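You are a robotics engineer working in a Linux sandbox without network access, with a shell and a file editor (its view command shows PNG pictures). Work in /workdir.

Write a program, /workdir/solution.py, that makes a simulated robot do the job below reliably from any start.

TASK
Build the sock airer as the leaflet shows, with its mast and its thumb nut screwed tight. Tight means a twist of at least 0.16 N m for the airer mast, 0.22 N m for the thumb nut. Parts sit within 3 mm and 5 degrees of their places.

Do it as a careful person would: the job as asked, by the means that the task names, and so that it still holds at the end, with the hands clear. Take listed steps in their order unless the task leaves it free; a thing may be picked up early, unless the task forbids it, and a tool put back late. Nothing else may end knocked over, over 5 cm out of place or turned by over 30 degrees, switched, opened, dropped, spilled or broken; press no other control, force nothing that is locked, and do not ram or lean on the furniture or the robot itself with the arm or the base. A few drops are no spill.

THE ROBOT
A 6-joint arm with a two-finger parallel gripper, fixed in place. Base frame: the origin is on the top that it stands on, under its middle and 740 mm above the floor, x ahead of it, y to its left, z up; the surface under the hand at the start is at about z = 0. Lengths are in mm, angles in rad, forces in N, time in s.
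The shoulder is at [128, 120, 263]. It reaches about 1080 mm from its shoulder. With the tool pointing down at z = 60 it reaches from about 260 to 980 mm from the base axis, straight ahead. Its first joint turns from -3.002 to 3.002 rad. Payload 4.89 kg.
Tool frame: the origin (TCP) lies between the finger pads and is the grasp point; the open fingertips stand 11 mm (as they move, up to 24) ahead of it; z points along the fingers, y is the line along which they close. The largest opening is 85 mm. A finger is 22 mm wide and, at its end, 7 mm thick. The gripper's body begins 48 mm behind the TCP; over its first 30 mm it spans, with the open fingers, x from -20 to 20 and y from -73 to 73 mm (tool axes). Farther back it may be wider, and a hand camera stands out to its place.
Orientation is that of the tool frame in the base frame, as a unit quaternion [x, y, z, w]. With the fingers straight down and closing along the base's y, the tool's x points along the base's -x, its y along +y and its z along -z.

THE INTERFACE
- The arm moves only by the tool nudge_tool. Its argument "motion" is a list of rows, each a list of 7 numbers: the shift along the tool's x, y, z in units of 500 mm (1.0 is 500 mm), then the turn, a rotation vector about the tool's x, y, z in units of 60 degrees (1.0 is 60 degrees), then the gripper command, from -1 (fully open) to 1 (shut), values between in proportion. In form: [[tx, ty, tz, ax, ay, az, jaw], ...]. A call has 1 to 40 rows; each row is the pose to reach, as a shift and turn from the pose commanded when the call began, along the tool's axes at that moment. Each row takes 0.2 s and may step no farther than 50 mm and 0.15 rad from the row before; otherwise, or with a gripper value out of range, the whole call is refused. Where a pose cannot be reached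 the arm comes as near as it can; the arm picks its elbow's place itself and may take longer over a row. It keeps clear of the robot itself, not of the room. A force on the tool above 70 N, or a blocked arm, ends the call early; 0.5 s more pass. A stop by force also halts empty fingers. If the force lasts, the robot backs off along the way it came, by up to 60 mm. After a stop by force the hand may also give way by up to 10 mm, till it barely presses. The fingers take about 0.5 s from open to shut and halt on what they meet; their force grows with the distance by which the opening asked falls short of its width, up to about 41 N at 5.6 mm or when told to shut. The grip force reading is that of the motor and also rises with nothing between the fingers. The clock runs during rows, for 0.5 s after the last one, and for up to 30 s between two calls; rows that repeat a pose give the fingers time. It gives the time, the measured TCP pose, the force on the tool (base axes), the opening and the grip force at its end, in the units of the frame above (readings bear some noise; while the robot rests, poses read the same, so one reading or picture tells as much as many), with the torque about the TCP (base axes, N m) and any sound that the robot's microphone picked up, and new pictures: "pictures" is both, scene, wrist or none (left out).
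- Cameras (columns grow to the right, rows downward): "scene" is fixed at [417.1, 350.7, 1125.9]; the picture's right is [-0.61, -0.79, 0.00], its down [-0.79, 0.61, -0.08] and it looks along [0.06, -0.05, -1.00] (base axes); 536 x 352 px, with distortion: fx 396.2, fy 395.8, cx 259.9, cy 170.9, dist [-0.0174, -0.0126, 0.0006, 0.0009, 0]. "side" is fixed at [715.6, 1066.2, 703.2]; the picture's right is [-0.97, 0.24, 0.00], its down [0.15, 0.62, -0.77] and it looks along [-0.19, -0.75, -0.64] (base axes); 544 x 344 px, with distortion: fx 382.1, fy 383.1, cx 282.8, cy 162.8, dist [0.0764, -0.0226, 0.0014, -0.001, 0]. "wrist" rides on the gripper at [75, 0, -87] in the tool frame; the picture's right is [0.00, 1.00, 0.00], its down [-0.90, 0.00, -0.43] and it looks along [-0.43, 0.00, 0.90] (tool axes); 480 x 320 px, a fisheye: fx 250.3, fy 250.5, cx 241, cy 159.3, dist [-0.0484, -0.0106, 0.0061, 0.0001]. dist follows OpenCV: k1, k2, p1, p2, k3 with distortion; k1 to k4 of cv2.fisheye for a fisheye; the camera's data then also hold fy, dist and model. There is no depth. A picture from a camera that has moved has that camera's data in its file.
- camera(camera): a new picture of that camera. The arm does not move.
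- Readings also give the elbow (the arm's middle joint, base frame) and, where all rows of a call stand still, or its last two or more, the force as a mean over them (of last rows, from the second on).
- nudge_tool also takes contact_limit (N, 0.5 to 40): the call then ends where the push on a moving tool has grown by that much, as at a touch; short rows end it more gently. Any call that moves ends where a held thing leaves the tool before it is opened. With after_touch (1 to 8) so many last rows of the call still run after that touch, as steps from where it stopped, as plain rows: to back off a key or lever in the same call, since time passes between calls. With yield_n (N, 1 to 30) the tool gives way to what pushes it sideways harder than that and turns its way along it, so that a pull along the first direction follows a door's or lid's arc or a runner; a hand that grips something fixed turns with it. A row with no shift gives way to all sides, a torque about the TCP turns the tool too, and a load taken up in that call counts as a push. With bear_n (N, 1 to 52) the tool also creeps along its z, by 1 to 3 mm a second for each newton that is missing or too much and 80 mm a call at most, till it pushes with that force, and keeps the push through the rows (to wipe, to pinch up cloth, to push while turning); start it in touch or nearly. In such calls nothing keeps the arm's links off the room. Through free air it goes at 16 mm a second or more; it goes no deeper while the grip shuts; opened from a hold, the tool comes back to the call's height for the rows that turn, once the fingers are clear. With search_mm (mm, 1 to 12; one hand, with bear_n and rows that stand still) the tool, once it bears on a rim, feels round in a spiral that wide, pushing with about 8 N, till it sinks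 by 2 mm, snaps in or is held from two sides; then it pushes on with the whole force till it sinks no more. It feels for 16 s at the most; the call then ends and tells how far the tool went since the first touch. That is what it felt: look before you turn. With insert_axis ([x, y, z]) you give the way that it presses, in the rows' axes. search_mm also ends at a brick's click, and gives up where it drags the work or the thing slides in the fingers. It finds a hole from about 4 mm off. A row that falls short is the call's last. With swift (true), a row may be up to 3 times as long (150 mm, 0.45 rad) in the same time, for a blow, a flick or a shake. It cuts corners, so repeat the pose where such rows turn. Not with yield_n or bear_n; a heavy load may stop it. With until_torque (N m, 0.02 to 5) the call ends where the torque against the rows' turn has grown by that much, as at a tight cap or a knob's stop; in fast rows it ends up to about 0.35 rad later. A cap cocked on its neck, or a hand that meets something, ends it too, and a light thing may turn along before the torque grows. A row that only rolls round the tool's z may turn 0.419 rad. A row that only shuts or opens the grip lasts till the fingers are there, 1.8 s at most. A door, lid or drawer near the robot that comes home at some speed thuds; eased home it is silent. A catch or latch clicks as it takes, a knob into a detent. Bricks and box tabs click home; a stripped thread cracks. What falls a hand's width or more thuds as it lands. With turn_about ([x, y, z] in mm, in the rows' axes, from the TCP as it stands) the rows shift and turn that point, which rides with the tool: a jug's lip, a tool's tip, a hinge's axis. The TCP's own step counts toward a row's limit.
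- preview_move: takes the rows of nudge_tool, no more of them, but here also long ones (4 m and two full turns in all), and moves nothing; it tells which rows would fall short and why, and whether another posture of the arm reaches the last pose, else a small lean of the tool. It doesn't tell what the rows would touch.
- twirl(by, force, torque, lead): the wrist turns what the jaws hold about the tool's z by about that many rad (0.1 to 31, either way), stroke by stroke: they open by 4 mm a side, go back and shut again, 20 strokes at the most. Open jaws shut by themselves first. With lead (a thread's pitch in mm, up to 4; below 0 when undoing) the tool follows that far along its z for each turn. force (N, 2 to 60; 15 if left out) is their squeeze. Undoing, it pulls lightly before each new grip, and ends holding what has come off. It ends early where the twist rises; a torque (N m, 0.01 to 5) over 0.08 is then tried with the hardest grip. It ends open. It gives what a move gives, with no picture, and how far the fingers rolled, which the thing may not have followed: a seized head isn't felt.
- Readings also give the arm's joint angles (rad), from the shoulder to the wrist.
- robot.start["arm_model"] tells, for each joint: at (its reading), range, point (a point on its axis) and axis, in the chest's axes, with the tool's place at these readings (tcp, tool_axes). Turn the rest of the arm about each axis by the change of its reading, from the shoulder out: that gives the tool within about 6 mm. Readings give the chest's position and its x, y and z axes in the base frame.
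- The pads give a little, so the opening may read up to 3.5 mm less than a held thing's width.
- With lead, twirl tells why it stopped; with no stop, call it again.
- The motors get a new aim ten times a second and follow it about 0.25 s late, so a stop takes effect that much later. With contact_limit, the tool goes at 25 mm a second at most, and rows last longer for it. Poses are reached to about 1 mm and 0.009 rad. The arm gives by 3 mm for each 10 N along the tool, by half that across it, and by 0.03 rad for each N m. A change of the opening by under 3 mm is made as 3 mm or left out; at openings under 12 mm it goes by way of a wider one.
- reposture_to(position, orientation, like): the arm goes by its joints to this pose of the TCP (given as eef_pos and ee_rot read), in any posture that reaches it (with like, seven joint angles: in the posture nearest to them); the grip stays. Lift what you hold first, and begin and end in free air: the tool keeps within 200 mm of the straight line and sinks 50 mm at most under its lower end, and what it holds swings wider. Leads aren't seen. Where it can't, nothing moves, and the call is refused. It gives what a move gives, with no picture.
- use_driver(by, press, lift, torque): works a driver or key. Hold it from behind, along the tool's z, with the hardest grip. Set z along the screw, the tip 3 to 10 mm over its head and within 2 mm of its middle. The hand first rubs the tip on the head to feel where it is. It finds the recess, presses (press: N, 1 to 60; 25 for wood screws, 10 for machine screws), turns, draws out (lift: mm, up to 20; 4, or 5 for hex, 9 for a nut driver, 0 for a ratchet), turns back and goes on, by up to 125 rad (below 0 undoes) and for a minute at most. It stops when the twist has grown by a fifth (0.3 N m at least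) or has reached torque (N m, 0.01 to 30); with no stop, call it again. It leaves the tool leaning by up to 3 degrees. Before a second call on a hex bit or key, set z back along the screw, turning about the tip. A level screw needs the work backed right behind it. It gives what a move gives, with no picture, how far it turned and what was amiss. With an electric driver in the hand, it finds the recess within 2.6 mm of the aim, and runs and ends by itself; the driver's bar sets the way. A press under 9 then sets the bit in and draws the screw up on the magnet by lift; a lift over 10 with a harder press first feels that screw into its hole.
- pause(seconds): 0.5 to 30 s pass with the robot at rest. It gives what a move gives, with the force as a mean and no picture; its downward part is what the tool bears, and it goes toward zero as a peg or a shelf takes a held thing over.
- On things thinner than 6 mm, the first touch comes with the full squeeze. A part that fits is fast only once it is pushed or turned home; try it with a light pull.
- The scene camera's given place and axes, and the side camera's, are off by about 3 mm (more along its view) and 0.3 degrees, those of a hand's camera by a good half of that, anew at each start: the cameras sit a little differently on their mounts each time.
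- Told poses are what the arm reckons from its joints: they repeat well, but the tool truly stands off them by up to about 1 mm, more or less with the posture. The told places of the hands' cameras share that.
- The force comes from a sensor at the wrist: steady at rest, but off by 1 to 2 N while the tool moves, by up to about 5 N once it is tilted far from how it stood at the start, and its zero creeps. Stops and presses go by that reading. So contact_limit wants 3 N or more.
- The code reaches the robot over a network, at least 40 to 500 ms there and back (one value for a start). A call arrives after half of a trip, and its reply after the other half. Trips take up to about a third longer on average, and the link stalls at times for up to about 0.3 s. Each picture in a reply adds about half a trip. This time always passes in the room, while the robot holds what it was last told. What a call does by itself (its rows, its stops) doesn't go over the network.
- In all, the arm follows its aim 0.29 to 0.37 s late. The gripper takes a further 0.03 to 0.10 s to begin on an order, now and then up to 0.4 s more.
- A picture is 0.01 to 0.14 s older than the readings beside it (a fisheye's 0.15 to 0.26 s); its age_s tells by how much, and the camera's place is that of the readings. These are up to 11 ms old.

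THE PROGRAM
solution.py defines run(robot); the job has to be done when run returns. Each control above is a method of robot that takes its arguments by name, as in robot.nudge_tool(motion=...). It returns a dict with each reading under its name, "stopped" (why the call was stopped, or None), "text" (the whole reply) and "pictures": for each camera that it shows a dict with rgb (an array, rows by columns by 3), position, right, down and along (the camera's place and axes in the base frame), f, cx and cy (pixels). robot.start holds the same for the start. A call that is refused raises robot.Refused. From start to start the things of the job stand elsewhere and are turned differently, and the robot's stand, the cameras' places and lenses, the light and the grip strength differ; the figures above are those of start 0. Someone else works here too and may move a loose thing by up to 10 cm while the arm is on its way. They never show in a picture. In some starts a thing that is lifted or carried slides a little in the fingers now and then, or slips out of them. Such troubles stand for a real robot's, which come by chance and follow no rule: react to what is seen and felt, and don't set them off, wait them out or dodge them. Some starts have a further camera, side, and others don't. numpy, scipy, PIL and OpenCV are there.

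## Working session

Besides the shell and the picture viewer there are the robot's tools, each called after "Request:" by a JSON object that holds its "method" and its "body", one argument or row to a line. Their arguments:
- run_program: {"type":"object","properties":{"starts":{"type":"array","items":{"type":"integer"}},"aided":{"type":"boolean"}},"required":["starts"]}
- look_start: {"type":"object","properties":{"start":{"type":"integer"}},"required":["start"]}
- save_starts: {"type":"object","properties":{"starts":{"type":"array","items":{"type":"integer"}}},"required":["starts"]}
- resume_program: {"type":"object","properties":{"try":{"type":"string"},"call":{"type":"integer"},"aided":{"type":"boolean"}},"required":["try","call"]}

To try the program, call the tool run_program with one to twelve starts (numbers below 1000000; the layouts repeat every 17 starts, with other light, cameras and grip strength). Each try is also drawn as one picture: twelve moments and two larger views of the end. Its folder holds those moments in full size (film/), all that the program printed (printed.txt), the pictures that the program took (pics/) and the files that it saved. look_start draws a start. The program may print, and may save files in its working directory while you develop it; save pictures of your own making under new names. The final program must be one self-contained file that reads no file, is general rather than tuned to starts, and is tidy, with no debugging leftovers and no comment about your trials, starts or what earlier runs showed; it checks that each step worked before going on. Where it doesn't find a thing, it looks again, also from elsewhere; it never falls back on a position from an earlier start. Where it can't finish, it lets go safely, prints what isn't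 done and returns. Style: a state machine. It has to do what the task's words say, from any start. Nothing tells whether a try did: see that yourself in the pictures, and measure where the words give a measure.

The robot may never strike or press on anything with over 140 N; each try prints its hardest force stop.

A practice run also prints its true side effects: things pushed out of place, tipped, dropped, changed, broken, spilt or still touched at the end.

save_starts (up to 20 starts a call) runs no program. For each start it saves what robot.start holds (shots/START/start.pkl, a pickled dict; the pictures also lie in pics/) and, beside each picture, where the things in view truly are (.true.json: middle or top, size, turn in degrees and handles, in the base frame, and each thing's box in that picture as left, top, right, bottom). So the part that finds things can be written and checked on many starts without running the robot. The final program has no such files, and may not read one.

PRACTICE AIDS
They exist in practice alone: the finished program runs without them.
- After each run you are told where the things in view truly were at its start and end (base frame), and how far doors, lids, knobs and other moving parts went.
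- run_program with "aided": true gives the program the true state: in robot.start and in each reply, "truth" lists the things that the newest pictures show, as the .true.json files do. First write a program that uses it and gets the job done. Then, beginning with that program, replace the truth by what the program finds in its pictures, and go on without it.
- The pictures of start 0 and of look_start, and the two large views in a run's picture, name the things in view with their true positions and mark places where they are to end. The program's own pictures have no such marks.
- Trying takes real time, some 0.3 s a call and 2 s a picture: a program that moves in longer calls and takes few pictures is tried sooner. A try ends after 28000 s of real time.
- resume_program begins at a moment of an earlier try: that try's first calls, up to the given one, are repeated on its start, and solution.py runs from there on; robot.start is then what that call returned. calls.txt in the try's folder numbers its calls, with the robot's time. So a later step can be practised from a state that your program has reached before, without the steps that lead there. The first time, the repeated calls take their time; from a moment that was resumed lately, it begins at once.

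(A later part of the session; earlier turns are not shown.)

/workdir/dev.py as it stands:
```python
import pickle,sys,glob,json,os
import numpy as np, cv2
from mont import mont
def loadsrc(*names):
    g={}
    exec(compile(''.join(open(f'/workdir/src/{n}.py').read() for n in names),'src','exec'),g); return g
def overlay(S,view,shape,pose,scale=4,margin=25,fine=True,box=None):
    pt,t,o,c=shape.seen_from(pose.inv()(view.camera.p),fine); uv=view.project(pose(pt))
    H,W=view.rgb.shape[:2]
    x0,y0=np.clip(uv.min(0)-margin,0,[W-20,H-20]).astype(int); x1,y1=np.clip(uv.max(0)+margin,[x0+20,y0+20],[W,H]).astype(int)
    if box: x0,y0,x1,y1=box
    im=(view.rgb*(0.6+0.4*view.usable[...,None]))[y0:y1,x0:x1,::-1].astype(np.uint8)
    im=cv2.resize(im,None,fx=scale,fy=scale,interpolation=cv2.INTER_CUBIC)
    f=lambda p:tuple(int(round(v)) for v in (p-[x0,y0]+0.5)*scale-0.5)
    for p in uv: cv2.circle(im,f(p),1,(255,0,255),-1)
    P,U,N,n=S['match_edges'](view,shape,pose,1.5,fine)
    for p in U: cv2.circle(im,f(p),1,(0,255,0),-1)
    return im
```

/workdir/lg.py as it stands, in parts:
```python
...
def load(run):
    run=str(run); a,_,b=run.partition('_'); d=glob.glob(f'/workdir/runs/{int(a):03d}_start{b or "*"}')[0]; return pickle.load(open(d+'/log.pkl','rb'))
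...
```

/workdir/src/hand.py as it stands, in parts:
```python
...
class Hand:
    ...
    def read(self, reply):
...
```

```bash
cd /workdir && cat src/hand.py src/debug.py; cat t72.py; cat tr.py
```

```text
# ---------------------------------------------------------------- the robot

ROW_SHIFT, ROW_TURN, CALL_ROWS, CALL_TURN = 45.0, 0.13, 40, 2.5


class Trouble(Exception):
    """A step did not go as it should."""


class OutOfReach(Trouble):
    """The arm would not go where it was sent."""


class Slipped(Trouble):
    """The load has left the fingers."""


class Hand:
    """The arm with its fingers, and the cameras."""

    def __init__(self, robot):
        self.robot, self.kinematics = robot, Kinematics(robot.start)
        self.opening, self.least_width = FULL_OPENING, 0.0
        self.read(robot.start)
        self.told_mount = self.mount = self.pose.inv() @ told_camera(robot.start["pictures"]["wrist"])
        self.random = np.random.default_rng(0)

    @property
    def holding(self):
        return self.least_width > 0

    def read(self, reply):
        self.pose = Pose(reply["eef_pos"], Rotation.from_quat(reply["ee_rot"]).as_matrix())
        self.joints = np.array(reply["joint angles"])[ARM_JOINTS]
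        self.width, self.stopped = reply["gripper_width"], reply["stopped"] or ""
        if self.width < self.least_width:
            self.least_width = 0.0
            raise Slipped("it slipped out of the fingers")
        return reply

    def nudge(self, poses, **options):
        jaw = 1 - 2 * self.opening / FULL_OPENING
        steps = [self.pose.inv() @ pose for pose in poses]
        rows = [[*step.p / 500, *rotvec(step.R) / (math.pi / 3), jaw] for step in steps]
        self.read(self.robot.nudge_tool(motion=np.array(rows).tolist(), **options))

    def run_through(self, path, shift, **options):
        """Goes through poses in rows of a given length. Tells whether it was stopped on the way."""
        poses = [self.pose]
        for goal in path:
            last = poses[-1]
            distance, angle = last.gap(goal)
            count = max(1, math.ceil(distance / shift), math.ceil(angle / ROW_TURN))
            poses += [last.toward(goal, (i + 1) / count) for i in range(count)]
        poses = poses[1:] + [poses[-1]]
        while poses:
            batch = list(itertools.takewhile(lambda pose: self.pose.gap(pose)[1] < CALL_TURN, poses[:CALL_ROWS]))
            for rows in (batch, [batch[-1]] * 2):
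                self.nudge(rows, **options)
                if self.stopped:
                    return True
                distance, angle = self.pose.gap(batch[-1])
                if distance < 3 and angle < 0.018:
                    break
            else:
                raise OutOfReach("the arm fell short")
            poses = poses[len(batch):]
        return False

    def move(self, *path):
        if self.run_through(path, ROW_SHIFT):
            raise Trouble(self.stopped)

    def touch(self, goal, force=5.0):
        """Creeps toward a pose. Tells whether it met something."""
        return self.run_through([goal], 6, contact_limit=force)

    def settle(self, goal, point, tolerance):
        """Brings a point that rides with the tool over its goal; small tilts free joints that stick."""
        for attempt in range(10):
            miss = self.pose(point) - goal(point)
            if math.hypot(*miss[:2]) < tolerance and abs(miss[2]) < 1 and self.pose.gap(goal)[1] < 0.015:
                return
            tilt = self.random.uniform(-0.005, 0.005, 3) * (attempt > 0)
            self.move(goal @ Pose(point, turn(tilt)) @ Pose(-point))

    def search(self, down, force, width):
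        """Feels round for the hole, then pushes home. Tells whether it found the hole."""
        self.nudge([self.pose] * 3, bear_n=force, search_mm=width, insert_axis=(self.pose.R.T @ down).tolist())
        return "held from two sides" in self.stopped

    def shut_on(self, least, most):
        """Grips with full force. Tells whether the fingers hold something of a width between those given."""
        self.opening = 0.0
        self.nudge([self.pose] * 2)
        if least < self.width < most:
            self.least_width = min(least, self.width - 3)
        return self.holding

    def open_to(self, opening):
        self.opening, self.least_width = opening, 0.0
        self.nudge([self.pose] * 2)

    def twirl(self, angle, torque):
        """Screws on what stands between the fingers. Gives how far they rolled, and whether it became tight."""
        reply = self.read(self.robot.twirl(by=angle, force=15, torque=torque, lead=math.copysign(PITCH, angle)))
        self.opening = self.width
        return float(reply["fingers rolled"]), "rose to the torque" in self.stopped

    def wrist_view(self):
        picture = self.robot.camera(camera="wrist")["pictures"]["wrist"]
        tool = Pose(self.pose.p, told_camera(picture).R @ self.told_mount.R.T)
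        view = View(picture, tool @ self.mount, tool)
        view.hide_hand(self.width)
        return view

    def scene_view(self):
        view = View(self.robot.camera(camera="scene")["pictures"]["scene"])
        cube = np.array(list(itertools.product((-1, 1), repeat=3)))
        joints = [self.kinematics.origin * (1, 1, 0), *self.kinematics.chain(self.joints)[1], self.pose.p]
        for first, second in zip(joints, joints[1:]):
            view.hide(np.vstack([first + LINK_RADIUS * cube, second + LINK_RADIUS * cube]))
        view.hide(self.pose(hand_balls(FULL_OPENING)[:, :3]), 8)
        return view


# ================= debug wrapper (dev only)
import pickle, time, traceback
np.set_printoptions(suppress=True, linewidth=200, precision=2)
LOG = []
def _true(truth, part):
    c = [t for t in truth or [] if t['name'].endswith(part.kind.name)]
    if not c or part.pose is None: return None
    lo, hi = part.kind.shape.edges[:, 0].min(0), part.kind.shape.edges[:, 0].max(0)
    mid = part.pose({'mast': (0, 0, 97), 'arm': (53, 0, 11), 'nut': (0, 0, 12.5), 'foot': (0, 0, 25)}.get(part.kind.name, (lo + hi) / 2))
    t = min(c, key=lambda t: np.linalg.norm(mid - t['centre']))
    return '%s tilt %s' % ((mid - t['centre']).round(1), t['tilt'])
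class Spy:
    def __init__(s, robot): s.r, s.start, s.Refused, s.n, s.truth, s.last = robot, robot.start, robot.Refused, 0, robot.start.get('truth'), None
    def __getattr__(s, name):
        def call(**kw):
            o = getattr(s.r, name)(**kw); s.n += 1; s.last = o
            if name == 'camera': s.truth = o.get('truth')
            s.trace.append((s.n, name, {k: v for k, v in kw.items() if k != 'motion'}, {k: v for k, v in o.items() if k in ('time', 'eef_pos', 'contact_force', 'torque', 'gripper_width', 'stopped')}, ' / '.join(l for l in o['text'].split('\n') if not l.startswith(('time','eef_pos','ee_rot','contact_force','torque','gripper_','joint','elbow','chest','stopped','picture')))[:400]))
            return o
        return call
    trace = []
def _view(e):
    pic = dict(e['pic']); pic['rgb'] = cv2.imdecode(pic['rgb'], 1)
    v = View(pic, Pose(*e['cam']), e['tool'] and Pose(*e['tool'])); v.usable = cv2.imdecode(e['usable'], 0).astype(np.float32); return v
def _restore(job, folder, call):
    L, _ = pickle.load(open('/workdir/runs/%s/log.pkl' % folder, 'rb')); room = job.room
    def put(e):
        for p, (n, fitted, pose) in zip(room.parts, e['parts']): p.fitted, p.pose = fitted, pose and Pose(*pose)
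    put([e for e in L if e['state'] == 'CALIBRATE'][0]); sv = [_view(e) for e in L if e['state'] == 'SURVEY']; e = [e for e in L if e['tool']][-1]
    for v in sv: v.camera = v.tool @ Pose(*e['tool']).inv() @ Pose(*e['cam']) if v.tool else v.camera
    room.furnish(find_racks(sv, room.kinematics.origin), sv)
    e = [e for e in L if e['call'] <= call and e['tool']][-1]; put(e); job.hand.mount = Pose(*e['tool']).inv() @ Pose(*e['cam'])
    for a in room.of_kind(ARM):
        if a.fitted: room.build_in(a, a.pose)
    job.hand.opening = job.hand.width; job.survey = lambda: State.CHOOSE
def run(robot):
    resumed = 'arm_model' not in robot.start or robot.start.get('time', 0) > 5
    if resumed:
        folder, call, exp = open('/workdir/resume.txt').read().split()
        first = pickle.load(open('/workdir/shots/%d/start.pkl' % (int(folder.split('start')[1]) % 17), 'rb'))
        robot.start.update(robot.pause(seconds=0.5)); robot.start['arm_model'] = first['arm_model']
        robot.start['pictures'] = {c: robot.camera(camera=c)['pictures'][c] for c in ('scene', 'wrist')}
    spy = Spy(robot); job = Job(spy)
    if resumed: _restore(job, folder, int(call))
    g = globals(); now = ['']; t0 = time.time()
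    out = open('log.txt', 'w')
    def say(*a): print(*a, file=out, flush=True)
    fs = g['fit_shape']
    def fit_shape_(view, shape, pose, slack, stages=WIDE, about=None):
        f = fs(view, shape, pose, slack, stages, about)
        if LOG: LOG[-1]['fits'].append((getattr(shape, 'tag', 'crown'), pose.p, pose.R, f.pose.p, f.pose.R, f.share, f.count))
        say('      fit', getattr(shape, 'tag', 'crown'), '%.2f %d' % (f.share, f.count), 'moved', f.pose.p - pose.p, np.degrees(rotvec(f.pose.R @ pose.R.T)).round(1), 'at', f.pose.p.round(1))
        return f
    ffa = g['fit_fallen_arm']
    def ffa_(views, last):
        t = time.time(); f = ffa(views, last); R = f.pose.R
        LOG[-1]['fallen'] = (len(views), last.p, last.R, f.pose.p, f.pose.R)
        say('      fallen %.2f %d' % (f.share, f.count), 'mid', f.pose(BAR_MIDDLE).round(), 'x', R[:, 0], 'z', R[:, 2], 'tilt %.0f' % np.degrees(np.arccos(R[2, 2])), 'truth', _true(spy.truth, Part(ARM, f.pose)), '%.0f s' % (time.time() - t)); return f
    g['fit_fallen_arm'] = ffa_
    for k in (FOOT, DISH, MAST, ARM, DISC, NUT): k.shape.tag = k.name
    LEAFLET.tag = 'leaflet'; BOARD_FACE.tag = 'board'; BAR.tag = 'arm'; TANG_END.tag = 'tang'; g['fit_shape'] = fit_shape_
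    for name in ('wrist_view', 'scene_view'):
        def viewer(f=getattr(job.hand, name), name=name):
            v = f(); pic = dict(v.lens); pic['rgb'] = cv2.imencode('.png', pic['rgb'])[1]
            LOG.append(dict(pic=pic, cam=(v.camera.p, v.camera.R), tool=v.tool and (v.tool.p, v.tool.R), width=job.hand.width, state=now[0], part=job.part.kind.name, truth=spy.truth, fits=[], call=spy.n, usable=cv2.imencode('.png', v.usable.astype(np.uint8))[1],
                            parts=[(p.kind.name, p.fitted, p.pose and (p.pose.p, p.pose.R)) for p in job.room.parts], grip=job.grip and (job.grip.pose.p, job.grip.pose.R)))
            say('    view', len(LOG) - 1, name, 'call', spy.n, 'tcp', job.hand.pose.p); return v
        setattr(job.hand, name, viewer)
    for st in State:
        if st is State.DONE: continue
        def state(f=getattr(job, st.name.lower()), st=st):
            now[0] = st.name; say(st.name, job.part.kind.name, 'call', spy.n, 't %.0f' % (time.time() - t0)); n0 = len(spy.trace)
            try: return f()
            except Exception as e:
                say('  TROUBLE', repr(e))
                if not isinstance(e, Trouble): say(traceback.format_exc())
                raise
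            finally:
                for n, name, kw, o, tail in spy.trace[n0:]:
                    if name != 'camera' and (o.get('stopped') or 'sound' in tail or 'leant' in tail or 'hear' in tail or 'search_mm' in kw or name == 'twirl'): say('    #%d' % n, name, o['eef_pos'], 'F', o['contact_force'], 'w', o['gripper_width'], '|', (str(o.get('stopped') or '')[:75] + (' // ' + tail.replace('\n', ' / ')[:150] if name == 'twirl' or 'sound' in tail or 'hear' in tail or 'search_mm' in kw else '')), 'SEARCH' * ('search_mm' in kw))
                if st is State.SURVEY:
                    for p in job.room.parts: say('   ', p.kind.name, p.pose and p.pose.p.round())
                    say('    fixtures', len(job.room.fixtures), [job.room.frame.inv()(s.pose.p).round() for s in job.room.fixtures[6:7] + job.room.backdrop[-1:]] if job.room.frame else '')
                if st is State.CALIBRATE: d = job.hand.told_mount.inv() @ job.hand.mount; say('    mount', d.p, rotvec(d.R) * 1000)
                if st is State.GRASP and job.grip: say('    grip', job.grip.pose.p, job.grip.pose.R[:, 2], 'open', job.grip.opening, 'cost %.1f' % job.grip.cost, 'w', job.hand.width, 'aside', job.aside, 'rough', job.grip.rough)
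                if st in (State.AIM,) and job.grip: say('    grip', job.grip.pose.p, job.grip.pose.R[:, 2], 'seat', job.seat and job.seat.p)
                if st in (State.INSERT,): say('    over seat %.1f' % job.height_over_seat(), 'miss', (((job.hand.pose @ job.grip.pose.inv()).p - job.seat.p) @ job.seat.R)[:2])
                if spy.truth and st in (State.CHECK, State.SCREW): say('    vs truth', _true(spy.truth, job.part), 'foot', _true(spy.truth, job.room.foot))
        setattr(job, st.name.lower(), state)
    try:
        if resumed and exp != '-': exec(open('/workdir/' + exp).read(), dict(g, job=job, say=say, spy=spy, _true=_true))
        elif not resumed and open('/workdir/inject.txt').read().strip(): exec(open('/workdir/' + open('/workdir/inject.txt').read().strip()).read(), dict(g, job=job, say=say, spy=spy, _true=_true))
        else: job.run()
    finally:
        pickle.dump((LOG, spy.trace), open('log.pkl', 'wb')); print('calls', spy.n, 'views', len(LOG), 'real %.0f s' % (time.time() - t0))
from lg import *
def gaps(room,part,g,tool):
    q=room.kinematics.solve(tool)
    if q is None: return None
    sp=room.space(g.opening,part)
    d=distances(sp.solids,tool(sp.balls[:,:3]))-sp.balls[:,3]; k=np.unravel_index(d.argmin(),d.shape)
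    joints=np.array([*room.kinematics.chain(q)[1][1:],tool.p]); housings=[j+HOUSING*unit(j-a) for j,a in zip(joints[1:],joints[2:])]
    links=np.vstack([*np.linspace(joints[:3],joints[1:4],5)[1:],housings]); l=distances(sp.solids,links)-LINK_RADIUS; m=np.unravel_index(l.argmin(),l.shape)
    return d[k],'%s r%.0f'%(sp.solids[3][k[0]],sp.solids[4][k[0]]),l[m],'%s r%.0f'%(sp.solids[3][m[0]],sp.solids[4][m[0]]),int(m[1])
if __name__=='__main__':
    run,i=sys.argv[1],int(sys.argv[2]); L,room=room_at(run,i)
    part=[a for a in room.of_kind(ARM) if not a.fitted and a.pose.R[2,2]<.99][0]
    k=room.kinematics; print(k.upper,k.fore,k.offset,k.wrist,k.tool)
    rows=[]
    for g in grasps(ARM):
        tool=part.pose@g.pose
        if tool.R[2,2]>-.4: continue
        r=gaps(room,part,g,tool)
        if r: rows.append((min(r[0]*4,r[2]),g,tool,r))
    rows.sort(key=lambda r:-r[0])
    for d,g,tool,r in rows[:22]:
        b=gaps(room,part,g,backed(tool,HOVER))
        print('hand %.1f %s | link %.0f %s #%d'%r,'| g %.1f'%g.cost,g.pose.p.round(),tool.R[:,2],g.opening,'| hover',b and '%.0f %s'%b[2:4])
from lg import *
L,T=load(sys.argv[1])
for t in T[int(sys.argv[2])-1:int(sys.argv[3])]:
    o=t[3]
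    if t[1]!='camera': print(t[0],t[1][:5],{k:v for k,v in t[2].items() if k!='insert_axis'} or '',o.get('time'),o.get('eef_pos'),'F',o.get('contact_force'),'T',o.get('torque'),o.get('gripper_width'),(o.get('stopped') or '')[:60],t[4][:90])
```

```bash
cd /workdir && cat > t73.py <<'EOF'
from lg import *
import glob,re
for d in sorted(glob.glob('runs/%s_start*'%sys.argv[1])):
    run=d.split('/')[1]; key='%d_%s'%(int(run[:3]),run.split('start')[1])
    L,T=load(key)
    marks=[(int(m.group(3)),m.group(1),m.group(2)) for m in re.finditer(r'^([A-Z_]+) (\w+) call (\d+)',open(d+'/log.txt').read(),re.M)]
    def st(n): return [m for m in marks if m[0]<n][-1][1:]
    F=[(float(np.linalg.norm(t[3]['contact_force'])),t[0],t[1],st(t[0])) for t in T if 'contact_force' in t[3]]
    F.sort(reverse=True)
    print(key,['%.0f #%d %s %s'%(f,n,k[:5],'/'.join(s)) for f,n,k,s in F[:3]])
EOF
python3 t73.py 049
```

```text
49_101 ['5 #59 nudge INSERT/mast', '4 #60 nudge RELEASE/mast', '4 #46 nudge LOOK/mast']
49_102 ['7 #239 nudge INSERT/nut', '4 #238 nudge INSERT/nut', '4 #60 nudge RELEASE/mast']
49_103 ['3 #56 nudge INSERT/mast', '3 #246 nudge INSERT/nut', '3 #57 nudge RELEASE/mast']
49_104 ['7 #121 nudge INSERT/crown', '6 #60 nudge INSERT/mast', '5 #61 nudge INSERT/mast']
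49_105 ['5 #285 nudge INSERT/nut', '3 #81 nudge GRASP/crown', '3 #35 nudge GRASP/dish']
49_106 ['4 #94 nudge INSERT/mast', '4 #199 nudge INSERT/arm', '3 #89 nudge GRASP/mast']
49_107 ['6 #58 nudge INSERT/mast', '5 #60 nudge RELEASE/mast', '5 #57 nudge INSERT/mast']
49_108 ['3 #87 nudge INSERT/crown', '3 #54 nudge GRASP/mast', '3 #62 nudge RELEASE/mast']
49_109 ['4 #91 nudge INSERT/crown', '4 #62 nudge INSERT/mast', '4 #82 nudge GRASP/crown']
49_110 ['7 #64 nudge INSERT/mast', '6 #60 nudge INSERT/mast', '6 #59 nudge INSERT/mast']
49_111 ['4 #97 nudge INSERT/mast', '4 #173 nudge INSERT/arm', '3 #95 nudge INSERT/mast']
49_112 ['6 #64 nudge INSERT/mast', '6 #62 nudge INSERT/mast', '6 #60 nudge INSERT/mast']
```

```bash
cd /workdir && cat src/kin.py && sed -n 1,200p src/parts.py
```

```text
"""Builds the sock airer: dish, mast, crown, six arms, locking disc and thumb nut, in the leaflet's order.

Every part is found in pictures, taken with a grasp planned round its neighbours, measured again
in the fingers, and felt onto its seat. Lengths are in mm, angles in rad, in the robot's base frame.
"""
import contextlib
import copy
import itertools
import math
from dataclasses import dataclass, replace
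from enum import Enum
from functools import cached_property, lru_cache

import cv2
import numpy as np
from scipy import ndimage
from scipy.optimize import least_squares
from scipy.spatial.transform import Rotation

EX, EY, UP = np.eye(3)
YAWS = np.radians(np.arange(0, 360, 15))
ARM_JOINTS = [0, 1, 3, 4, 5, 6]


# ---------------------------------------------------------------- geometry

def unit(v):
    v = np.asarray(v, float)
    return v / np.linalg.norm(v)


def turn(rotvec):
    return Rotation.from_rotvec(rotvec).as_matrix()


def rotvec(matrix):
    return Rotation.from_matrix(matrix).as_rotvec()


def heading(angle):
    return np.array([math.cos(angle), math.sin(angle), 0.0])


def bearing(v):
    return math.atan2(v[1], v[0])


def wrap(angle, period=2 * math.pi):
    return (angle + period / 2) % period - period / 2


def axes(z, x_hint):
    """Rotation whose z is given and whose x lies as near to x_hint as it can."""
    z = unit(z)
    x = unit(x_hint - z * (x_hint @ z))
    return np.column_stack([x, np.cross(z, x), z])


def shortest_turn(start, end):
    """The rotation vector that takes one unit vector to another."""
    axis = np.cross(start, end)
    return axis * math.atan2(np.linalg.norm(axis), start @ end) / (np.linalg.norm(axis) + 1e-12)


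def pointing_down(yaw, lean=0.0):
    """Tool axes with the camera's side toward yaw, and the hand leant toward that side by lean."""
    return axes(-UP, heading(yaw)) @ turn(-lean * EY)


class Pose:
    """A rigid transform: place p and axes R."""

    def __init__(self, p=(0.0, 0.0, 0.0), R=np.eye(3)):
        self.p, self.R = np.array(p, float), np.array(R, float)

    def __matmul__(self, other):
        return Pose(self.p + self.R @ other.p, self.R @ other.R)

    def __call__(self, points):
        return np.asarray(points, float) @ self.R.T + self.p

    def inv(self):
        return Pose(-self.R.T @ self.p, self.R.T)

    def shifted(self, by):
        return Pose(self.p + by, self.R)

    def at_height(self, z):
        return Pose((self.p[0], self.p[1], z), self.R)

    def toward(self, other, t):
        return Pose(self.p + t * (other.p - self.p), self.R @ turn(t * rotvec(self.R.T @ other.R)))

    def gap(self, other):
        """Distance and angle to another pose."""
        return np.linalg.norm(other.p - self.p), np.linalg.norm(rotvec(self.R.T @ other.R))


class Kinematics:
    """Closed-form model of the arm, elbow up, in the posture family that it starts in."""

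    def __init__(self, start):
        model = start["arm_model"]
        point = np.array(model["point"])[ARM_JOINTS]
        side = np.array(model["axis"][1])
        self.range = np.array(model["range"])[ARM_JOINTS]
        self.origin = np.array(start["chest position"]) + point[0]
        flat = point - np.outer(point @ side, side)
        self.upper, self.fore = np.linalg.norm(np.diff(flat[1:4], axis=0), axis=1)
        self.offset = (point[5] - point[0]) @ side
        self.wrist = math.sqrt(np.sum((flat[5] - flat[4]) ** 2) - ((point[5] - point[4]) @ model["axis"][6]) ** 2)
        self.tool = (np.array(model["tcp"]) - point[4]) @ model["axis"][6]

    def chain(self, q):
        """The tool's pose, and the shoulder, elbow and three wrist points."""
        out, side = heading(q[0]), heading(q[0] + math.pi / 2)
        elbow = self.origin + self.upper * (math.sin(q[1]) * out + math.cos(q[1]) * UP)
        wrist1 = elbow + self.fore * (math.sin(q[1] + q[2]) * out + math.cos(q[1] + q[2]) * UP)
        pitch = q[1] + q[2] - q[3]
        link = math.cos(pitch) * out - math.sin(pitch) * UP
        wrist2 = wrist1 + self.offset * side
        wrist3 = wrist2 + self.wrist * link
        z = math.cos(q[4]) * side - math.sin(q[4]) * (math.sin(pitch) * out + math.cos(pitch) * UP)
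        x = -link * math.cos(q[5]) - np.cross(z, link) * math.sin(q[5])
        pose = Pose(wrist3 + self.tool * z, np.column_stack([x, np.cross(z, x), z]))
        return pose, (self.origin, elbow, wrist1, wrist2, wrist3)

    def swivel(self, point):
        """The first joint's angle with the wrist over a point: the one yaw that the camera's side cannot face."""
        x, y, _ = point - self.origin
        return math.atan2(y, x) - math.asin(self.offset / max(math.hypot(x, y), self.offset))

    def solve(self, pose):
        """Joint angles for a pose, or None where it is out of reach or near a limit."""
        z = pose.R[:, 2]
        centre = pose.p - self.tool * z - self.origin
        if math.hypot(centre[0], centre[1]) < self.offset + 40:
            return None
        q0 = self.swivel(centre + self.origin)
        out, side = heading(q0), heading(q0 + math.pi / 2)
        q4 = math.acos(np.clip(z @ side, -1, 1))
        pitch = math.atan2(-z @ out, -z[2])
        link = math.cos(pitch) * out - math.sin(pitch) * UP
        wrist1 = centre - self.wrist * link
        a, b = wrist1 @ out, wrist1[2]
        bend = (a * a + b * b - self.upper ** 2 - self.fore ** 2) / (2 * self.upper * self.fore)
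        if abs(bend) >= 1:
            return None
        q2 = math.acos(bend)
        q1 = math.atan2(a, b) - math.atan2(self.fore * math.sin(q2), self.upper + self.fore * bend)
        x = pose.R[:, 0]
        q = np.array([q0, q1, q2, q1 + q2 - pitch, q4, math.atan2(-np.cross(z, link) @ x, -link @ x)])
        inside = np.all(q > self.range[:, 0] + 0.06) and np.all(q < self.range[:, 1] - 0.06)
        return q if inside and q2 > 0.25 and math.sin(q4) > 0.3 else None


# ---------------------------------------------------------------- the kit

@dataclass
class Solid:
    """A box in a frame, widened by a radius round its z, and the room that the robot likes to leave it."""
    low: tuple
    high: tuple
    radius: float = 0.0
    comfort: float = 10.0
    pose: Pose = Pose()

    def placed(self, pose):
        return replace(self, pose=pose @ self.pose)


def drum(radius, low, high, x=0.0, y=0.0):
    return Solid((x, y, low), (x, y, high), radius)


def rectangle(x0, x1, width, angle=0.0):
    corners = ((x0, -width / 2), (x1, -width / 2), (x1, width / 2), (x0, width / 2))
    return [(turn(angle * UP) @ (x, y, 0))[:2] for x, y in corners]


class Kind:
    """A part of the kit. Its origin is the middle of the face that it is fitted by, its z the way up then."""

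    def __init__(self, name, shape, width=0.0, tips=(), solids=None):
        self.name, self.shape, self.colour = name, shape, shape.colours[0]
        self.width, self.tips = width, tips
        self.solids = solids or [drum(*size) for size in shape.drums]
        self.points = thinned(shape.edges[:, 0], 7)
        self.middle = self.points.mean(0)
        self.radius = np.hypot(*shape.edges[:, 0, :2].T).max()
        self.height = shape.edges[:, 0, 2].max()
        self.top = max(solid.high[2] for solid in self.solids)


POCKETS, POCKET_RADIUS, TANG, CLIP_DROP = 6, 19.0, 18.0, 9.0


def pocket_angle(index):
    return 2 * math.pi * index / POCKETS


@lru_cache
def crown_shape(open_pockets=tuple(range(POCKETS))):
    shape = Shape().cylinder(58, 0, 24, "red", CREASE).cylinder(10.8, 0, 24, "red", HOLE)
    for index in open_pockets:
        shape.prism(rectangle(POCKET_RADIUS - 6.5, POCKET_RADIUS + 6.5, 9, pocket_angle(index)), 0, 24, "red", HOLE)
    return shape


def arm_shape(tang=((-6, 0), (6, 0), (6, TANG)), end=111.5, row=(0.0,)):
    """What shows of an arm or a row of them, from the tang's outline and the end of the bar, which runs along x."""
    shape, outline = Shape(1.5), [*tang, (end, TANG), (end, 31.5), (-6, 31.5)]
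    for y in row:
        shape.prism(outline, -4, 4, "blue", pitch=len(row), frame=Pose(y * EY, turn(math.pi / 2 * EX)))
    return shape


FOOT = Kind("foot", Shape().cylinder(151, 0, 11.5, "grey", CREASE), solids=[drum(76, 0, 14), drum(16, 0, 50)])
DISH = Kind("dish", Shape().cylinder(132.5, 0, 12, "white").cylinder(122.3, 0, 12, "white", HOLE)
            .cylinder(33.4, 0, 21.5, "white", HOLE), 41, (6, 9), [drum(66, 0, 12), drum(21, 0, 22)])
MAST = Kind("mast", Shape().cylinder(40, 0, 6, "black").cylinder(27.5, 6, 40, "black").cylinder(18, 40, 130, "metal")
            .cylinder(26, 130, 135, "metal").cylinder(10, 135, 179, "metal").cylinder(8, 179, 193, "metal"), 18)
CROWN = Kind("crown", crown_shape(), 58, (4, 10, 13))
ARM = Kind("arm", arm_shape(), 8, solids=[Solid((-6, -4, -9), (112, 4, 32))])
DISC = Kind("disc", Shape().cylinder(54.7, 0, 8, "yellow", CREASE).cylinder(11.2, 0, 8, "yellow", HOLE), 54, (2, 3.5))
NUT = Kind("nut", Shape().cylinder(34, 0, 20.6, "black"), 34, (4, 7, 10), [drum(17, 0, 25)])
BAR_MIDDLE = np.array([53, 0, 24.75])
ON_CLIPS = Pose((-53, 0, CLIP_DROP))
ON_SIDES = [Pose(4 * UP, turn(side * math.pi / 2 * EX)) @ Pose(-BAR_MIDDLE) for side in (-1, 1)]
ON_BACK = Pose((-53, 0, ARM.height), turn(math.pi * EX))
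ARM.points = np.vstack([ARM.points, [(x, 0, -CLIP_DROP) for x in (40, 70, 100)]])

TIPPING = (CROWN, NUT)
SEAT = {DISH: 14.0, MAST: 36.0, CROWN: 171.0, ARM: 177.0, DISC: 209.5, NUT: 217.5}
STUD_TOP, MAST_TOP, PITCH = 50.0, 230.0, 1.5
RACK_SEAT, RACK_TOP, RACK_ROW, BOARD_TOP = 22.5, 40.0, (-42.0, 0.0, 42.0), 8.0
BAR, RACK_BARS = (arm_shape([(-7.5, TANG - 1.5), (20, TANG)], row=row) for row in ([0.0], RACK_ROW))
TANG_END = arm_shape(end=25)
BOARD_FACE = Shape().prism(rectangle(-105, 105, 70), 0, BOARD_TOP, "wood", pitch=4)
LEAFLET_FACE = Pose((0, 0, 0), turn(math.radians(70) * EX))
LEAFLET = Shape().prism([(-210, 0), (210, 0), (210, 282), (-210, 282)], -1, 0, "white", pitch=8, frame=LEAFLET_FACE)


# ---------------------------------------------------------------- finding things in a picture

class Ground:
    """A picture redrawn on a level plane, in squares along the axes of a frame on that plane."""

    def __init__(self, view, height, R=np.eye(3)):
        camera = view.camera
        reach = min(900.0, 1.7 * camera.p[2])
        middle = camera.p + camera.R[:, 2] * min(camera.p[2], reach / 2)
        self.view, self.step = view, reach / 260
        self.frame = Pose((middle[0], middle[1], height), R)
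        x, y = np.meshgrid(*[np.arange(-260, 261) * self.step] * 2)
        self.points = self.frame(np.stack([x, y, 0 * x], -1))
        self.uv = view.project(self.points)
        self.seen = view.sample(view.usable, self.uv)

    def colour(self, name):
        return self.view.sample(self.view.colours[name], self.uv) * self.seen

    def share(self, name, size, inside):
        """How much of a colour lies in a patch round each square; hidden squares count half."""
        count = math.ceil(size / self.step)
        patch = inside(*np.meshgrid(*[np.arange(-count, count + 1) * self.step] * 2)).astype(np.float32)
        return cv2.filter2D(self.colour(name), -1, patch) / cv2.filter2D(0.5 + 0.5 * self.seen, -1, patch)

    def ring(self, name, inner, outer):
        return self.share(name, outer, lambda x, y: (np.hypot(x, y) >= inner) & (np.hypot(x, y) <= outer))

    def peaks(self, score, least, apart):
        tops = (score == ndimage.maximum_filter(score, int(apart / self.step) | 1)) & (score > least)
        return sorted(zip(score[tops], self.points[tops]), key=lambda peak: -peak[0])[:8]


def upside_down(kind):
    """A round part's pose on its head, in a frame on the table under its middle."""
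    return Pose(kind.top * UP, turn(math.pi * EX))


def on_its_rim(kind):
    """A round part's pose with its top along x, in a frame on the table under its middle."""
    return Pose((-kind.height / 2, 0, kind.radius), turn(math.pi / 2 * EY))


def spot_round(view, kind, level):
    """Places at a level where a round part may lie, as scores and poses."""
    ground, r = Ground(view, level + kind.height / 2), kind.radius
    hollow = 0.4 * r if kind in (DISH, FOOT, DISC) else 0
    body, beyond = ground.ring(kind.colour, hollow, 0.8 * r), ground.ring(kind.colour, r + 6, r + 16)
    score = body * (1 - beyond) * (0.8 if level else ramp(ground.ring("ground", r + 6, r + 16), 0.1, 0.8))
    rims = [Pose(R=turn(yaw * UP)) @ on_its_rim(kind) for yaw in YAWS[:12:2] if kind in TIPPING]
    return [(score - 0.02 * (posture in rims), Pose(p).at_height(level) @ posture)
            for score, p in ground.peaks(score, 0.25, r) for posture in [Pose(), *rims]]


def lying_mast(socket, way, dip=0.053):
    """The mast's pose when it lies on its flange and its collar."""
    return Pose(socket, axes(unit(way * (1, 1, 0)) - dip * UP, UP)).at_height(20)


def spot_mast(view):
    """Places where the mast may lie: a black socket with a bright tube running from it."""
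    ground, spots = Ground(view, 17), []
    ways = np.array([heading(angle) for angle in np.radians(np.arange(0, 360, 2))])
    sideways = np.cross(UP, ways)[:, None]
    for black, p in ground.peaks(ground.ring("black", 0, 13) * (1 - ground.ring("black", 30, 40)), 0.4, 30):
        tube = p + ways[:, None] * np.arange(28, 150, 4)[:, None]
        flanks = np.concatenate([tube + 24 * sideways, tube - 24 * sideways], 1)
        score = black * view.share("metal", tube) * (1 - view.share("metal", flanks))
        way = ways[np.argmax(ndimage.gaussian_filter1d(score, 1, mode="wrap"))]
        spots.append((score.max(), lying_mast(p - 20 * way, way)))
    return [spot for spot in spots if spot[0] > 0.25]


def long_axis(points):
    """The middle, the direction and the length of a long cloud of points."""
    way = np.linalg.svd(points - points.mean(0), full_matrices=False)[2][0]
    along = points @ way
    return points.mean(0) + way * ((along.max() + along.min()) / 2 - along.mean()), way, np.ptp(along)


def spot_arm(view):
    """Places where an arm may be, each as if it stood in a rack. Which end bears the tang is left open."""
    ground, spots = Ground(view, RACK_SEAT + 27), []
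    labels, count = ndimage.label(ground.colour("blue") > 0.4)
    for index in np.flatnonzero(np.bincount(labels.ravel())[1:] * ground.step ** 2 > 350) + 1:
        points = ground.points[labels == index]
        middle, way, length = long_axis(points)
        if 70 < length < 150 and len(points) * ground.step ** 2 < 24 * length:
            spots.append((1 - abs(length - 118) / 60, Pose(middle, axes(UP, way)) @ Pose((-53, 0, -27))))
    return spots


def find_racks(views, robot_place):
    """The poses of the middle arms of the two racks. A rack holds three arms abreast, their tangs toward the robot."""
    def offsets(pose):
        local = pose.inv()(middles) - BAR_MIDDLE
        return [off[(abs(off) < (20, 13, 9)).all(1)] for off in (local - y * EY for y in RACK_ROW)]

    spots, racks = [pose for view in views for _, pose in spot_arm(view)], []
    middles = np.array([pose(BAR_MIDDLE) for pose in spots])
    for pose in sorted(spots, key=lambda pose: sorted(map(len, offsets(pose))), reverse=True):
        if all(map(len, offsets(pose))) and all(math.dist(pose(BAR_MIDDLE), rack(BAR_MIDDLE)) > 130 for rack in racks):
            racks.append(pose @ Pose(np.median(np.vstack(offsets(pose)), 0)))
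    away = sum(rack(BAR_MIDDLE) - robot_place for rack in racks[:2])
    end_for_end = Pose((106, 0, 0), turn(math.pi * UP))
    return [fit_rack(views, rack if rack.R[:, 0] @ away > 0 else rack @ end_for_end) for rack in racks[:2]]


def fit_rack(views, guess):
    """Measures the arms in a rack, in the hand camera's views that show them well."""
    about, slack = Pose(guess(BAR_MIDDLE)), (8, 8, 0, 0, 0, 0.04)
```

```bash
cd /workdir && python3 t72.py 49_104 49; cat lg.py; grep -n "TROUBLE\|^[A-Z]" runs/049_start104/log.txt | sed -n 30,90p
```

```text
425.0663023629794 392.0621118442072 134.03630999999996 100.03452033136334 242.05298
hand 1.8 [2000. 2000.    0.] r0 | link -7 [215. 282.   0.] r0 #12 | g 3.2 [18. 24. 25.] [-0.09  0.24 -0.97] 26 | hover 31 [215. 282.   0.] r0
hand 1.6 [2000. 2000.    0.] r0 | link -7 [215. 282.   0.] r0 #12 | g 4.2 [18. 24. 25.] [-0.09  0.24 -0.97] 20 | hover 31 [215. 282.   0.] r0
hand -0.7 [2000. 2000.    0.] r0 | link -8 [215. 282.   0.] r0 #12 | g 2.3 [18. 21. 25.] [-0.09  0.24 -0.97] 26 | hover 29 [215. 282.   0.] r0
hand -0.9 [2000. 2000.    0.] r0 | link -8 [215. 282.   0.] r0 #12 | g 3.3 [18. 21. 25.] [-0.09  0.24 -0.97] 20 | hover 29 [215. 282.   0.] r0
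hand -0.9 [ 0.  0. 14.] r76 | link -8 [215. 282.   0.] r0 #12 | g 5.0 [ 0. 23. 12.] [-0.32 -0.11 -0.94] 26 | hover 42 [215. 282.   0.] r0
hand -0.9 [ 0.  0. 14.] r76 | link -8 [215. 282.   0.] r0 #12 | g 6.0 [ 0. 23. 12.] [-0.32 -0.11 -0.94] 26 | hover 42 [215. 282.   0.] r0
hand 1.5 [ 0.  0. 14.] r76 | link -11 [215. 282.   0.] r0 #12 | g 4.2 [79. 24. 25.] [-0.17  0.47 -0.87] 26 | hover 7 [215. 282.   0.] r0
hand 1.6 [2000. 2000.    0.] r0 | link -11 [215. 282.   0.] r0 #12 | g 5.2 [79. 24. 25.] [-0.17  0.47 -0.87] 20 | hover 7 [215. 282.   0.] r0
hand 1.5 [ 0.  0. 14.] r76 | link -11 [215. 282.   0.] r0 #12 | g 4.2 [79. 24. 25.] [-0.17  0.47 -0.87] 26 | hover 7 [215. 282.   0.] r0
hand 1.6 [2000. 2000.    0.] r0 | link -11 [215. 282.   0.] r0 #12 | g 5.2 [79. 24. 25.] [-0.17  0.47 -0.87] 20 | hover 7 [215. 282.   0.] r0
hand -0.7 [2000. 2000.    0.] r0 | link -12 [215. 282.   0.] r0 #12 | g 3.3 [79. 21. 25.] [-0.17  0.47 -0.87] 26 | hover 5 [215. 282.   0.] r0
hand -0.9 [2000. 2000.    0.] r0 | link -12 [215. 282.   0.] r0 #12 | g 4.3 [79. 21. 25.] [-0.17  0.47 -0.87] 20 | hover 5 [215. 282.   0.] r0
hand -0.7 [2000. 2000.    0.] r0 | link -12 [215. 282.   0.] r0 #12 | g 3.3 [79. 21. 25.] [-0.17  0.47 -0.87] 26 | hover 5 [215. 282.   0.] r0
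hand -0.9 [2000. 2000.    0.] r0 | link -12 [215. 282.   0.] r0 #12 | g 4.3 [79. 21. 25.] [-0.17  0.47 -0.87] 20 | hover 5 [215. 282.   0.] r0
hand -3.6 [ 0.  0. 12.] r66 | link 12 [112.   4.  32.] r0 #12 | g 6.0 [ 0. 22.  1.] [ 0.67  0.24 -0.71] 26 | hover 69 [112.   4.  32.] r0
hand 0.2 [ 0.  0. 14.] r76 | link -15 [  0.   0. 193.] r4 #10 | g 5.0 [ 0. 21.  6.] [ 0.  0. -1.] 26 | hover 59 [  0.   0. 193.] r4
hand 0.2 [ 0.  0. 14.] r76 | link -15 [  0.   0. 193.] r4 #10 | g 6.0 [ 0. 21.  6.] [ 0.  0. -1.] 26 | hover 59 [  0.   0. 193.] r4
hand -4.9 [2000. 2000.    0.] r0 | link -11 [215. 282.   0.] r0 #12 | g 6.2 [20. 20. 33.] [-0.36 -0.13 -0.92] 20 | hover 37 [215. 282.   0.] r0
hand -4.9 [2000. 2000.    0.] r0 | link 31 [215. 282.   0.] r0 #12 | g 7.2 [23. 22. 34.] [-0.26 -0.37 -0.89] 20 | hover 65 [215. 282.   0.] r0
hand -4.9 [2000. 2000.    0.] r0 | link 31 [215. 282.   0.] r0 #12 | g 7.2 [23. 22. 34.] [-0.26 -0.37 -0.89] 20 | hover 65 [215. 282.   0.] r0
hand -4.9 [2000. 2000.    0.] r0 | link 11 [ 0.  0. 24.] r29 #5 | g 7.2 [18. 22. 16.] [ 0.26  0.37 -0.89] 20 | hover 49 [215. 282.   0.] r0
hand -4.9 [2000. 2000.    0.] r0 | link 11 [ 0.  0. 24.] r29 #5 | g 7.2 [18. 22. 16.] [ 0.26  0.37 -0.89] 20 | hover 49 [215. 282.   0.] r0
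from dev import *
S=loadsrc('kin','vision','parts','plan','hand','job'); globals().update(S)
np.set_printoptions(suppress=True,linewidth=200,precision=2)
KINDS={k.name:k for k in (FOOT,DISH,MAST,CROWN,ARM,DISC,NUT)}
KINDS['tang']=Kind('tang',TANG_END,solids=ARM.solids)
def load(run):
    run=str(run); a,_,b=run.partition('_'); d=glob.glob(f'/workdir/runs/{int(a):03d}_start{b or "*"}')[0]; return pickle.load(open(d+'/log.pkl','rb'))
def view_of(e):
    pic=dict(e['pic']); pic['rgb']=cv2.imdecode(pic['rgb'],1)
    v=View(pic,Pose(*e['cam']),e['tool'] and Pose(*e['tool']))
    if e['tool']: v.hide_hand(e['width'])
    else: v.usable=cv2.imdecode(e['usable'],0).astype(np.float32)
    return v
def show(e,i=-1,scale=3,margin=25):
    v=view_of(e); f=e['fits'][i]; return overlay(S,v,KINDS[f[0]].shape,Pose(f[3],f[4]),scale=scale,margin=margin)
def whole(e): return cv2.imdecode(e['pic']['rgb'],1)[:,:,::-1].copy()
def main():
    L,_=load(sys.argv[1]); ims=[]
    for a in sys.argv[2:]:
        if ':' in a: n,i=a.split(':'); ims.append(show(L[int(n)],int(i)))
        else: ims.append(whole(L[int(a)]))
    mont(ims,'v/a.png',scale=1,cols=min(len(ims),4 if ':' in sys.argv[2] else 2))
def survey_views(L):
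    e=[e for e in L if e['tool']][-1]; mount=Pose(*e['tool']).inv()@Pose(*e['cam']); views=[view_of(e) for e in L if e['state']=='SURVEY']
    for v in views:
        if v.tool: v.camera=v.tool@mount
    return views
def room_at(run,i):
    L,_=load(run); st=pickle.load(open('/workdir/shots/%d/start.pkl'%(int(run.split('_')[1])%17),'rb')); room=Room(Kinematics(st))
    def put(e):
        for p,(n,fitted,pose) in zip(room.parts,e['parts']): p.fitted,p.pose=fitted,pose and Pose(*pose)
    sv=survey_views(L); room.furnish(find_racks(sv,room.kinematics.origin),sv); put(L[i])
    for a in room.of_kind(ARM):
        if a.fitted: room.build_in(a,a.pose)
    return L,room
def worst(room,part,tool,op):
    sp=room.space(op,part); q=room.kinematics.solve(tool)
    if q is None: return 'unreachable'
    d=distances(sp.solids,tool(sp.balls[:,:3]))-sp.balls[:,3]; i=np.unravel_index((d/sp.comfort[:,None]).argmin(),d.shape)
    return 'cost %.1f q %s hand gap %.1f ball %s solid at %s high %s'%(sp.cost(tool),q.round(2),d[i],sp.balls[i[1]].round(),sp.solids[0][i[0]].round(),sp.solids[3][i[0]])
if __name__=='__main__': main()
188:CHOOSE crown call 125 t 383
189:LOOK arm call 125 t 383
192:GRASP arm call 127 t 386
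196:AIM arm call 133 t 394
197:  TROUBLE Slipped('it slipped out of the fingers')
200:RECOVER arm call 134 t 396
201:LOOK arm call 136 t 398
209:GRASP arm call 146 t 420
210:  TROUBLE Trouble('there is no room to take it')
211:RECOVER arm call 146 t 420
212:CHOOSE arm call 148 t 423
213:LOOK arm call 148 t 423
216:GRASP arm call 151 t 428
220:AIM arm call 157 t 436
226:INSERT arm call 159 t 443
229:RELEASE arm call 165 t 453
230:CHECK arm call 167 t 455
233:CHOOSE arm call 168 t 456
234:LOOK arm call 168 t 456
237:GRASP arm call 170 t 460
241:AIM arm call 176 t 471
247:INSERT arm call 178 t 476
250:RELEASE arm call 181 t 482
251:CHECK arm call 183 t 485
254:CHOOSE arm call 184 t 486
255:LOOK arm call 184 t 486
258:GRASP arm call 186 t 490
262:AIM arm call 192 t 498
268:INSERT arm call 195 t 508
271:RELEASE arm call 202 t 520
272:CHECK arm call 204 t 522
275:CHOOSE arm call 205 t 523
276:LOOK arm call 205 t 523
279:GRASP arm call 208 t 530
283:AIM arm call 214 t 538
289:INSERT arm call 216 t 543
292:RELEASE arm call 220 t 552
293:CHECK arm call 222 t 555
296:CHOOSE arm call 223 t 556
297:LOOK arm call 223 t 556
300:GRASP arm call 225 t 560
304:AIM arm call 231 t 568
310:INSERT arm call 233 t 573
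313:RELEASE arm call 237 t 582
314:CHECK arm call 239 t 585
317:CHOOSE arm call 240 t 586
318:LOOK arm call 240 t 586
326:GRASP arm call 253 t 619
327:  TROUBLE Trouble('there is no room to take it')
328:RECOVER arm call 253 t 620
329:CHOOSE arm call 255 t 622
330:LOOK arm call 255 t 622
338:GRASP arm call 267 t 650
339:  TROUBLE Trouble('there is no room to take it')
340:RECOVER arm call 267 t 651
341:CHOOSE arm call 269 t 654
342:LOOK arm call 269 t 654
350:GRASP arm call 281 t 682
351:  TROUBLE Trouble('there is no room to take it')
352:RECOVER arm call 281 t 683
353:CHOOSE arm call 283 t 685
```

```bash
cd /workdir && grep -n "def hand_balls" -A32 src/*.py | cut -d- -f3- ; grep -n "def finger_reach" -A8 src/*.py; ls runs/049_start104 runs/049_start104/film
```

```text
src/vision.py:36:def hand_balls(opening):
    """The hand with its camera as balls in the tool frame: rows of x, y, z and radius."""
    points = np.array([a + t * (b - a) for t in (0, 1, 0.5, 0.25, 0.75) for block in finger_blocks(opening)
                       for a, b in itertools.combinations(block, 2)])
    points = np.vstack([thinned(points[points[:, 2] > 0], 4), thinned(points[points[:, 2] <= 0], 12)])
    body = [(0, 0, z, 44) for z in range(-105, -230, -30)]
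    camera = [(x, 0, z, 24) for x in (-36, 50, 78) for z in (-96, -116)]
    return np.vstack([np.column_stack([points, np.zeros(len(points))]), body, camera])


# ---------------------------------------------------------------- pictures

def ramp(value, low, high):
    return np.clip((value - low) / (high - low), 0, 1).astype(np.float32)


class View:
    """A picture, the pose of the camera that took it, and a mask of the pixels that show the room."""

    def __init__(self, picture, camera=None, tool=None):
        self.lens, self.tool = picture, tool
        self.camera = camera or told_camera(picture)
        self.rgb = np.asarray(picture["rgb"], np.float32)
        self.usable = np.zeros(self.rgb.shape[:2], np.float32)
        self.usable[3:-3, 3:-3] = 1
        self.last_row = len(self.usable)
        if picture["model"] == "fisheye":
            rows, cols = np.indices(self.usable.shape)
            self.usable[np.hypot(cols - picture["cx"], rows - picture["cy"]) > 0.97 * picture["f"]] = 0

    def hide(self, points, margin=4):
        """Masks the pixels that a convex body covers."""
        hull = cv2.convexHull(self.project(points).clip(-5000, 5000).round().astype(np.int32))
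src/vision.py:10:def finger_reach(opening):
src/vision.py-11-    """How far the fingertips stand ahead of the TCP."""
src/vision.py-12-    return float(np.interp(opening, *FINGER_REACH))
src/vision.py-13-
src/vision.py-14-
src/vision.py-15-def finger_blocks(opening):
src/vision.py-16-    """The fingers as convex blocks, each a list of corners in the tool frame."""
src/vision.py-17-    tip, half = finger_reach(opening), opening / 2
src/vision.py-18-    knuckle = (half + 25.5, tip - 51)
runs/049_start104:
calls.txt
film
film.png
log.pkl
log.txt
pics
printed.txt
solution.py

runs/049_start104/film:
00_0s.png
01_13s.png
02_53s.png
03_86s.png
04_135s.png
05_274s.png
06_352s.png
07_446s.png
08_615s.png
09_762s.png
10_995s.png
11_1088s.png
```

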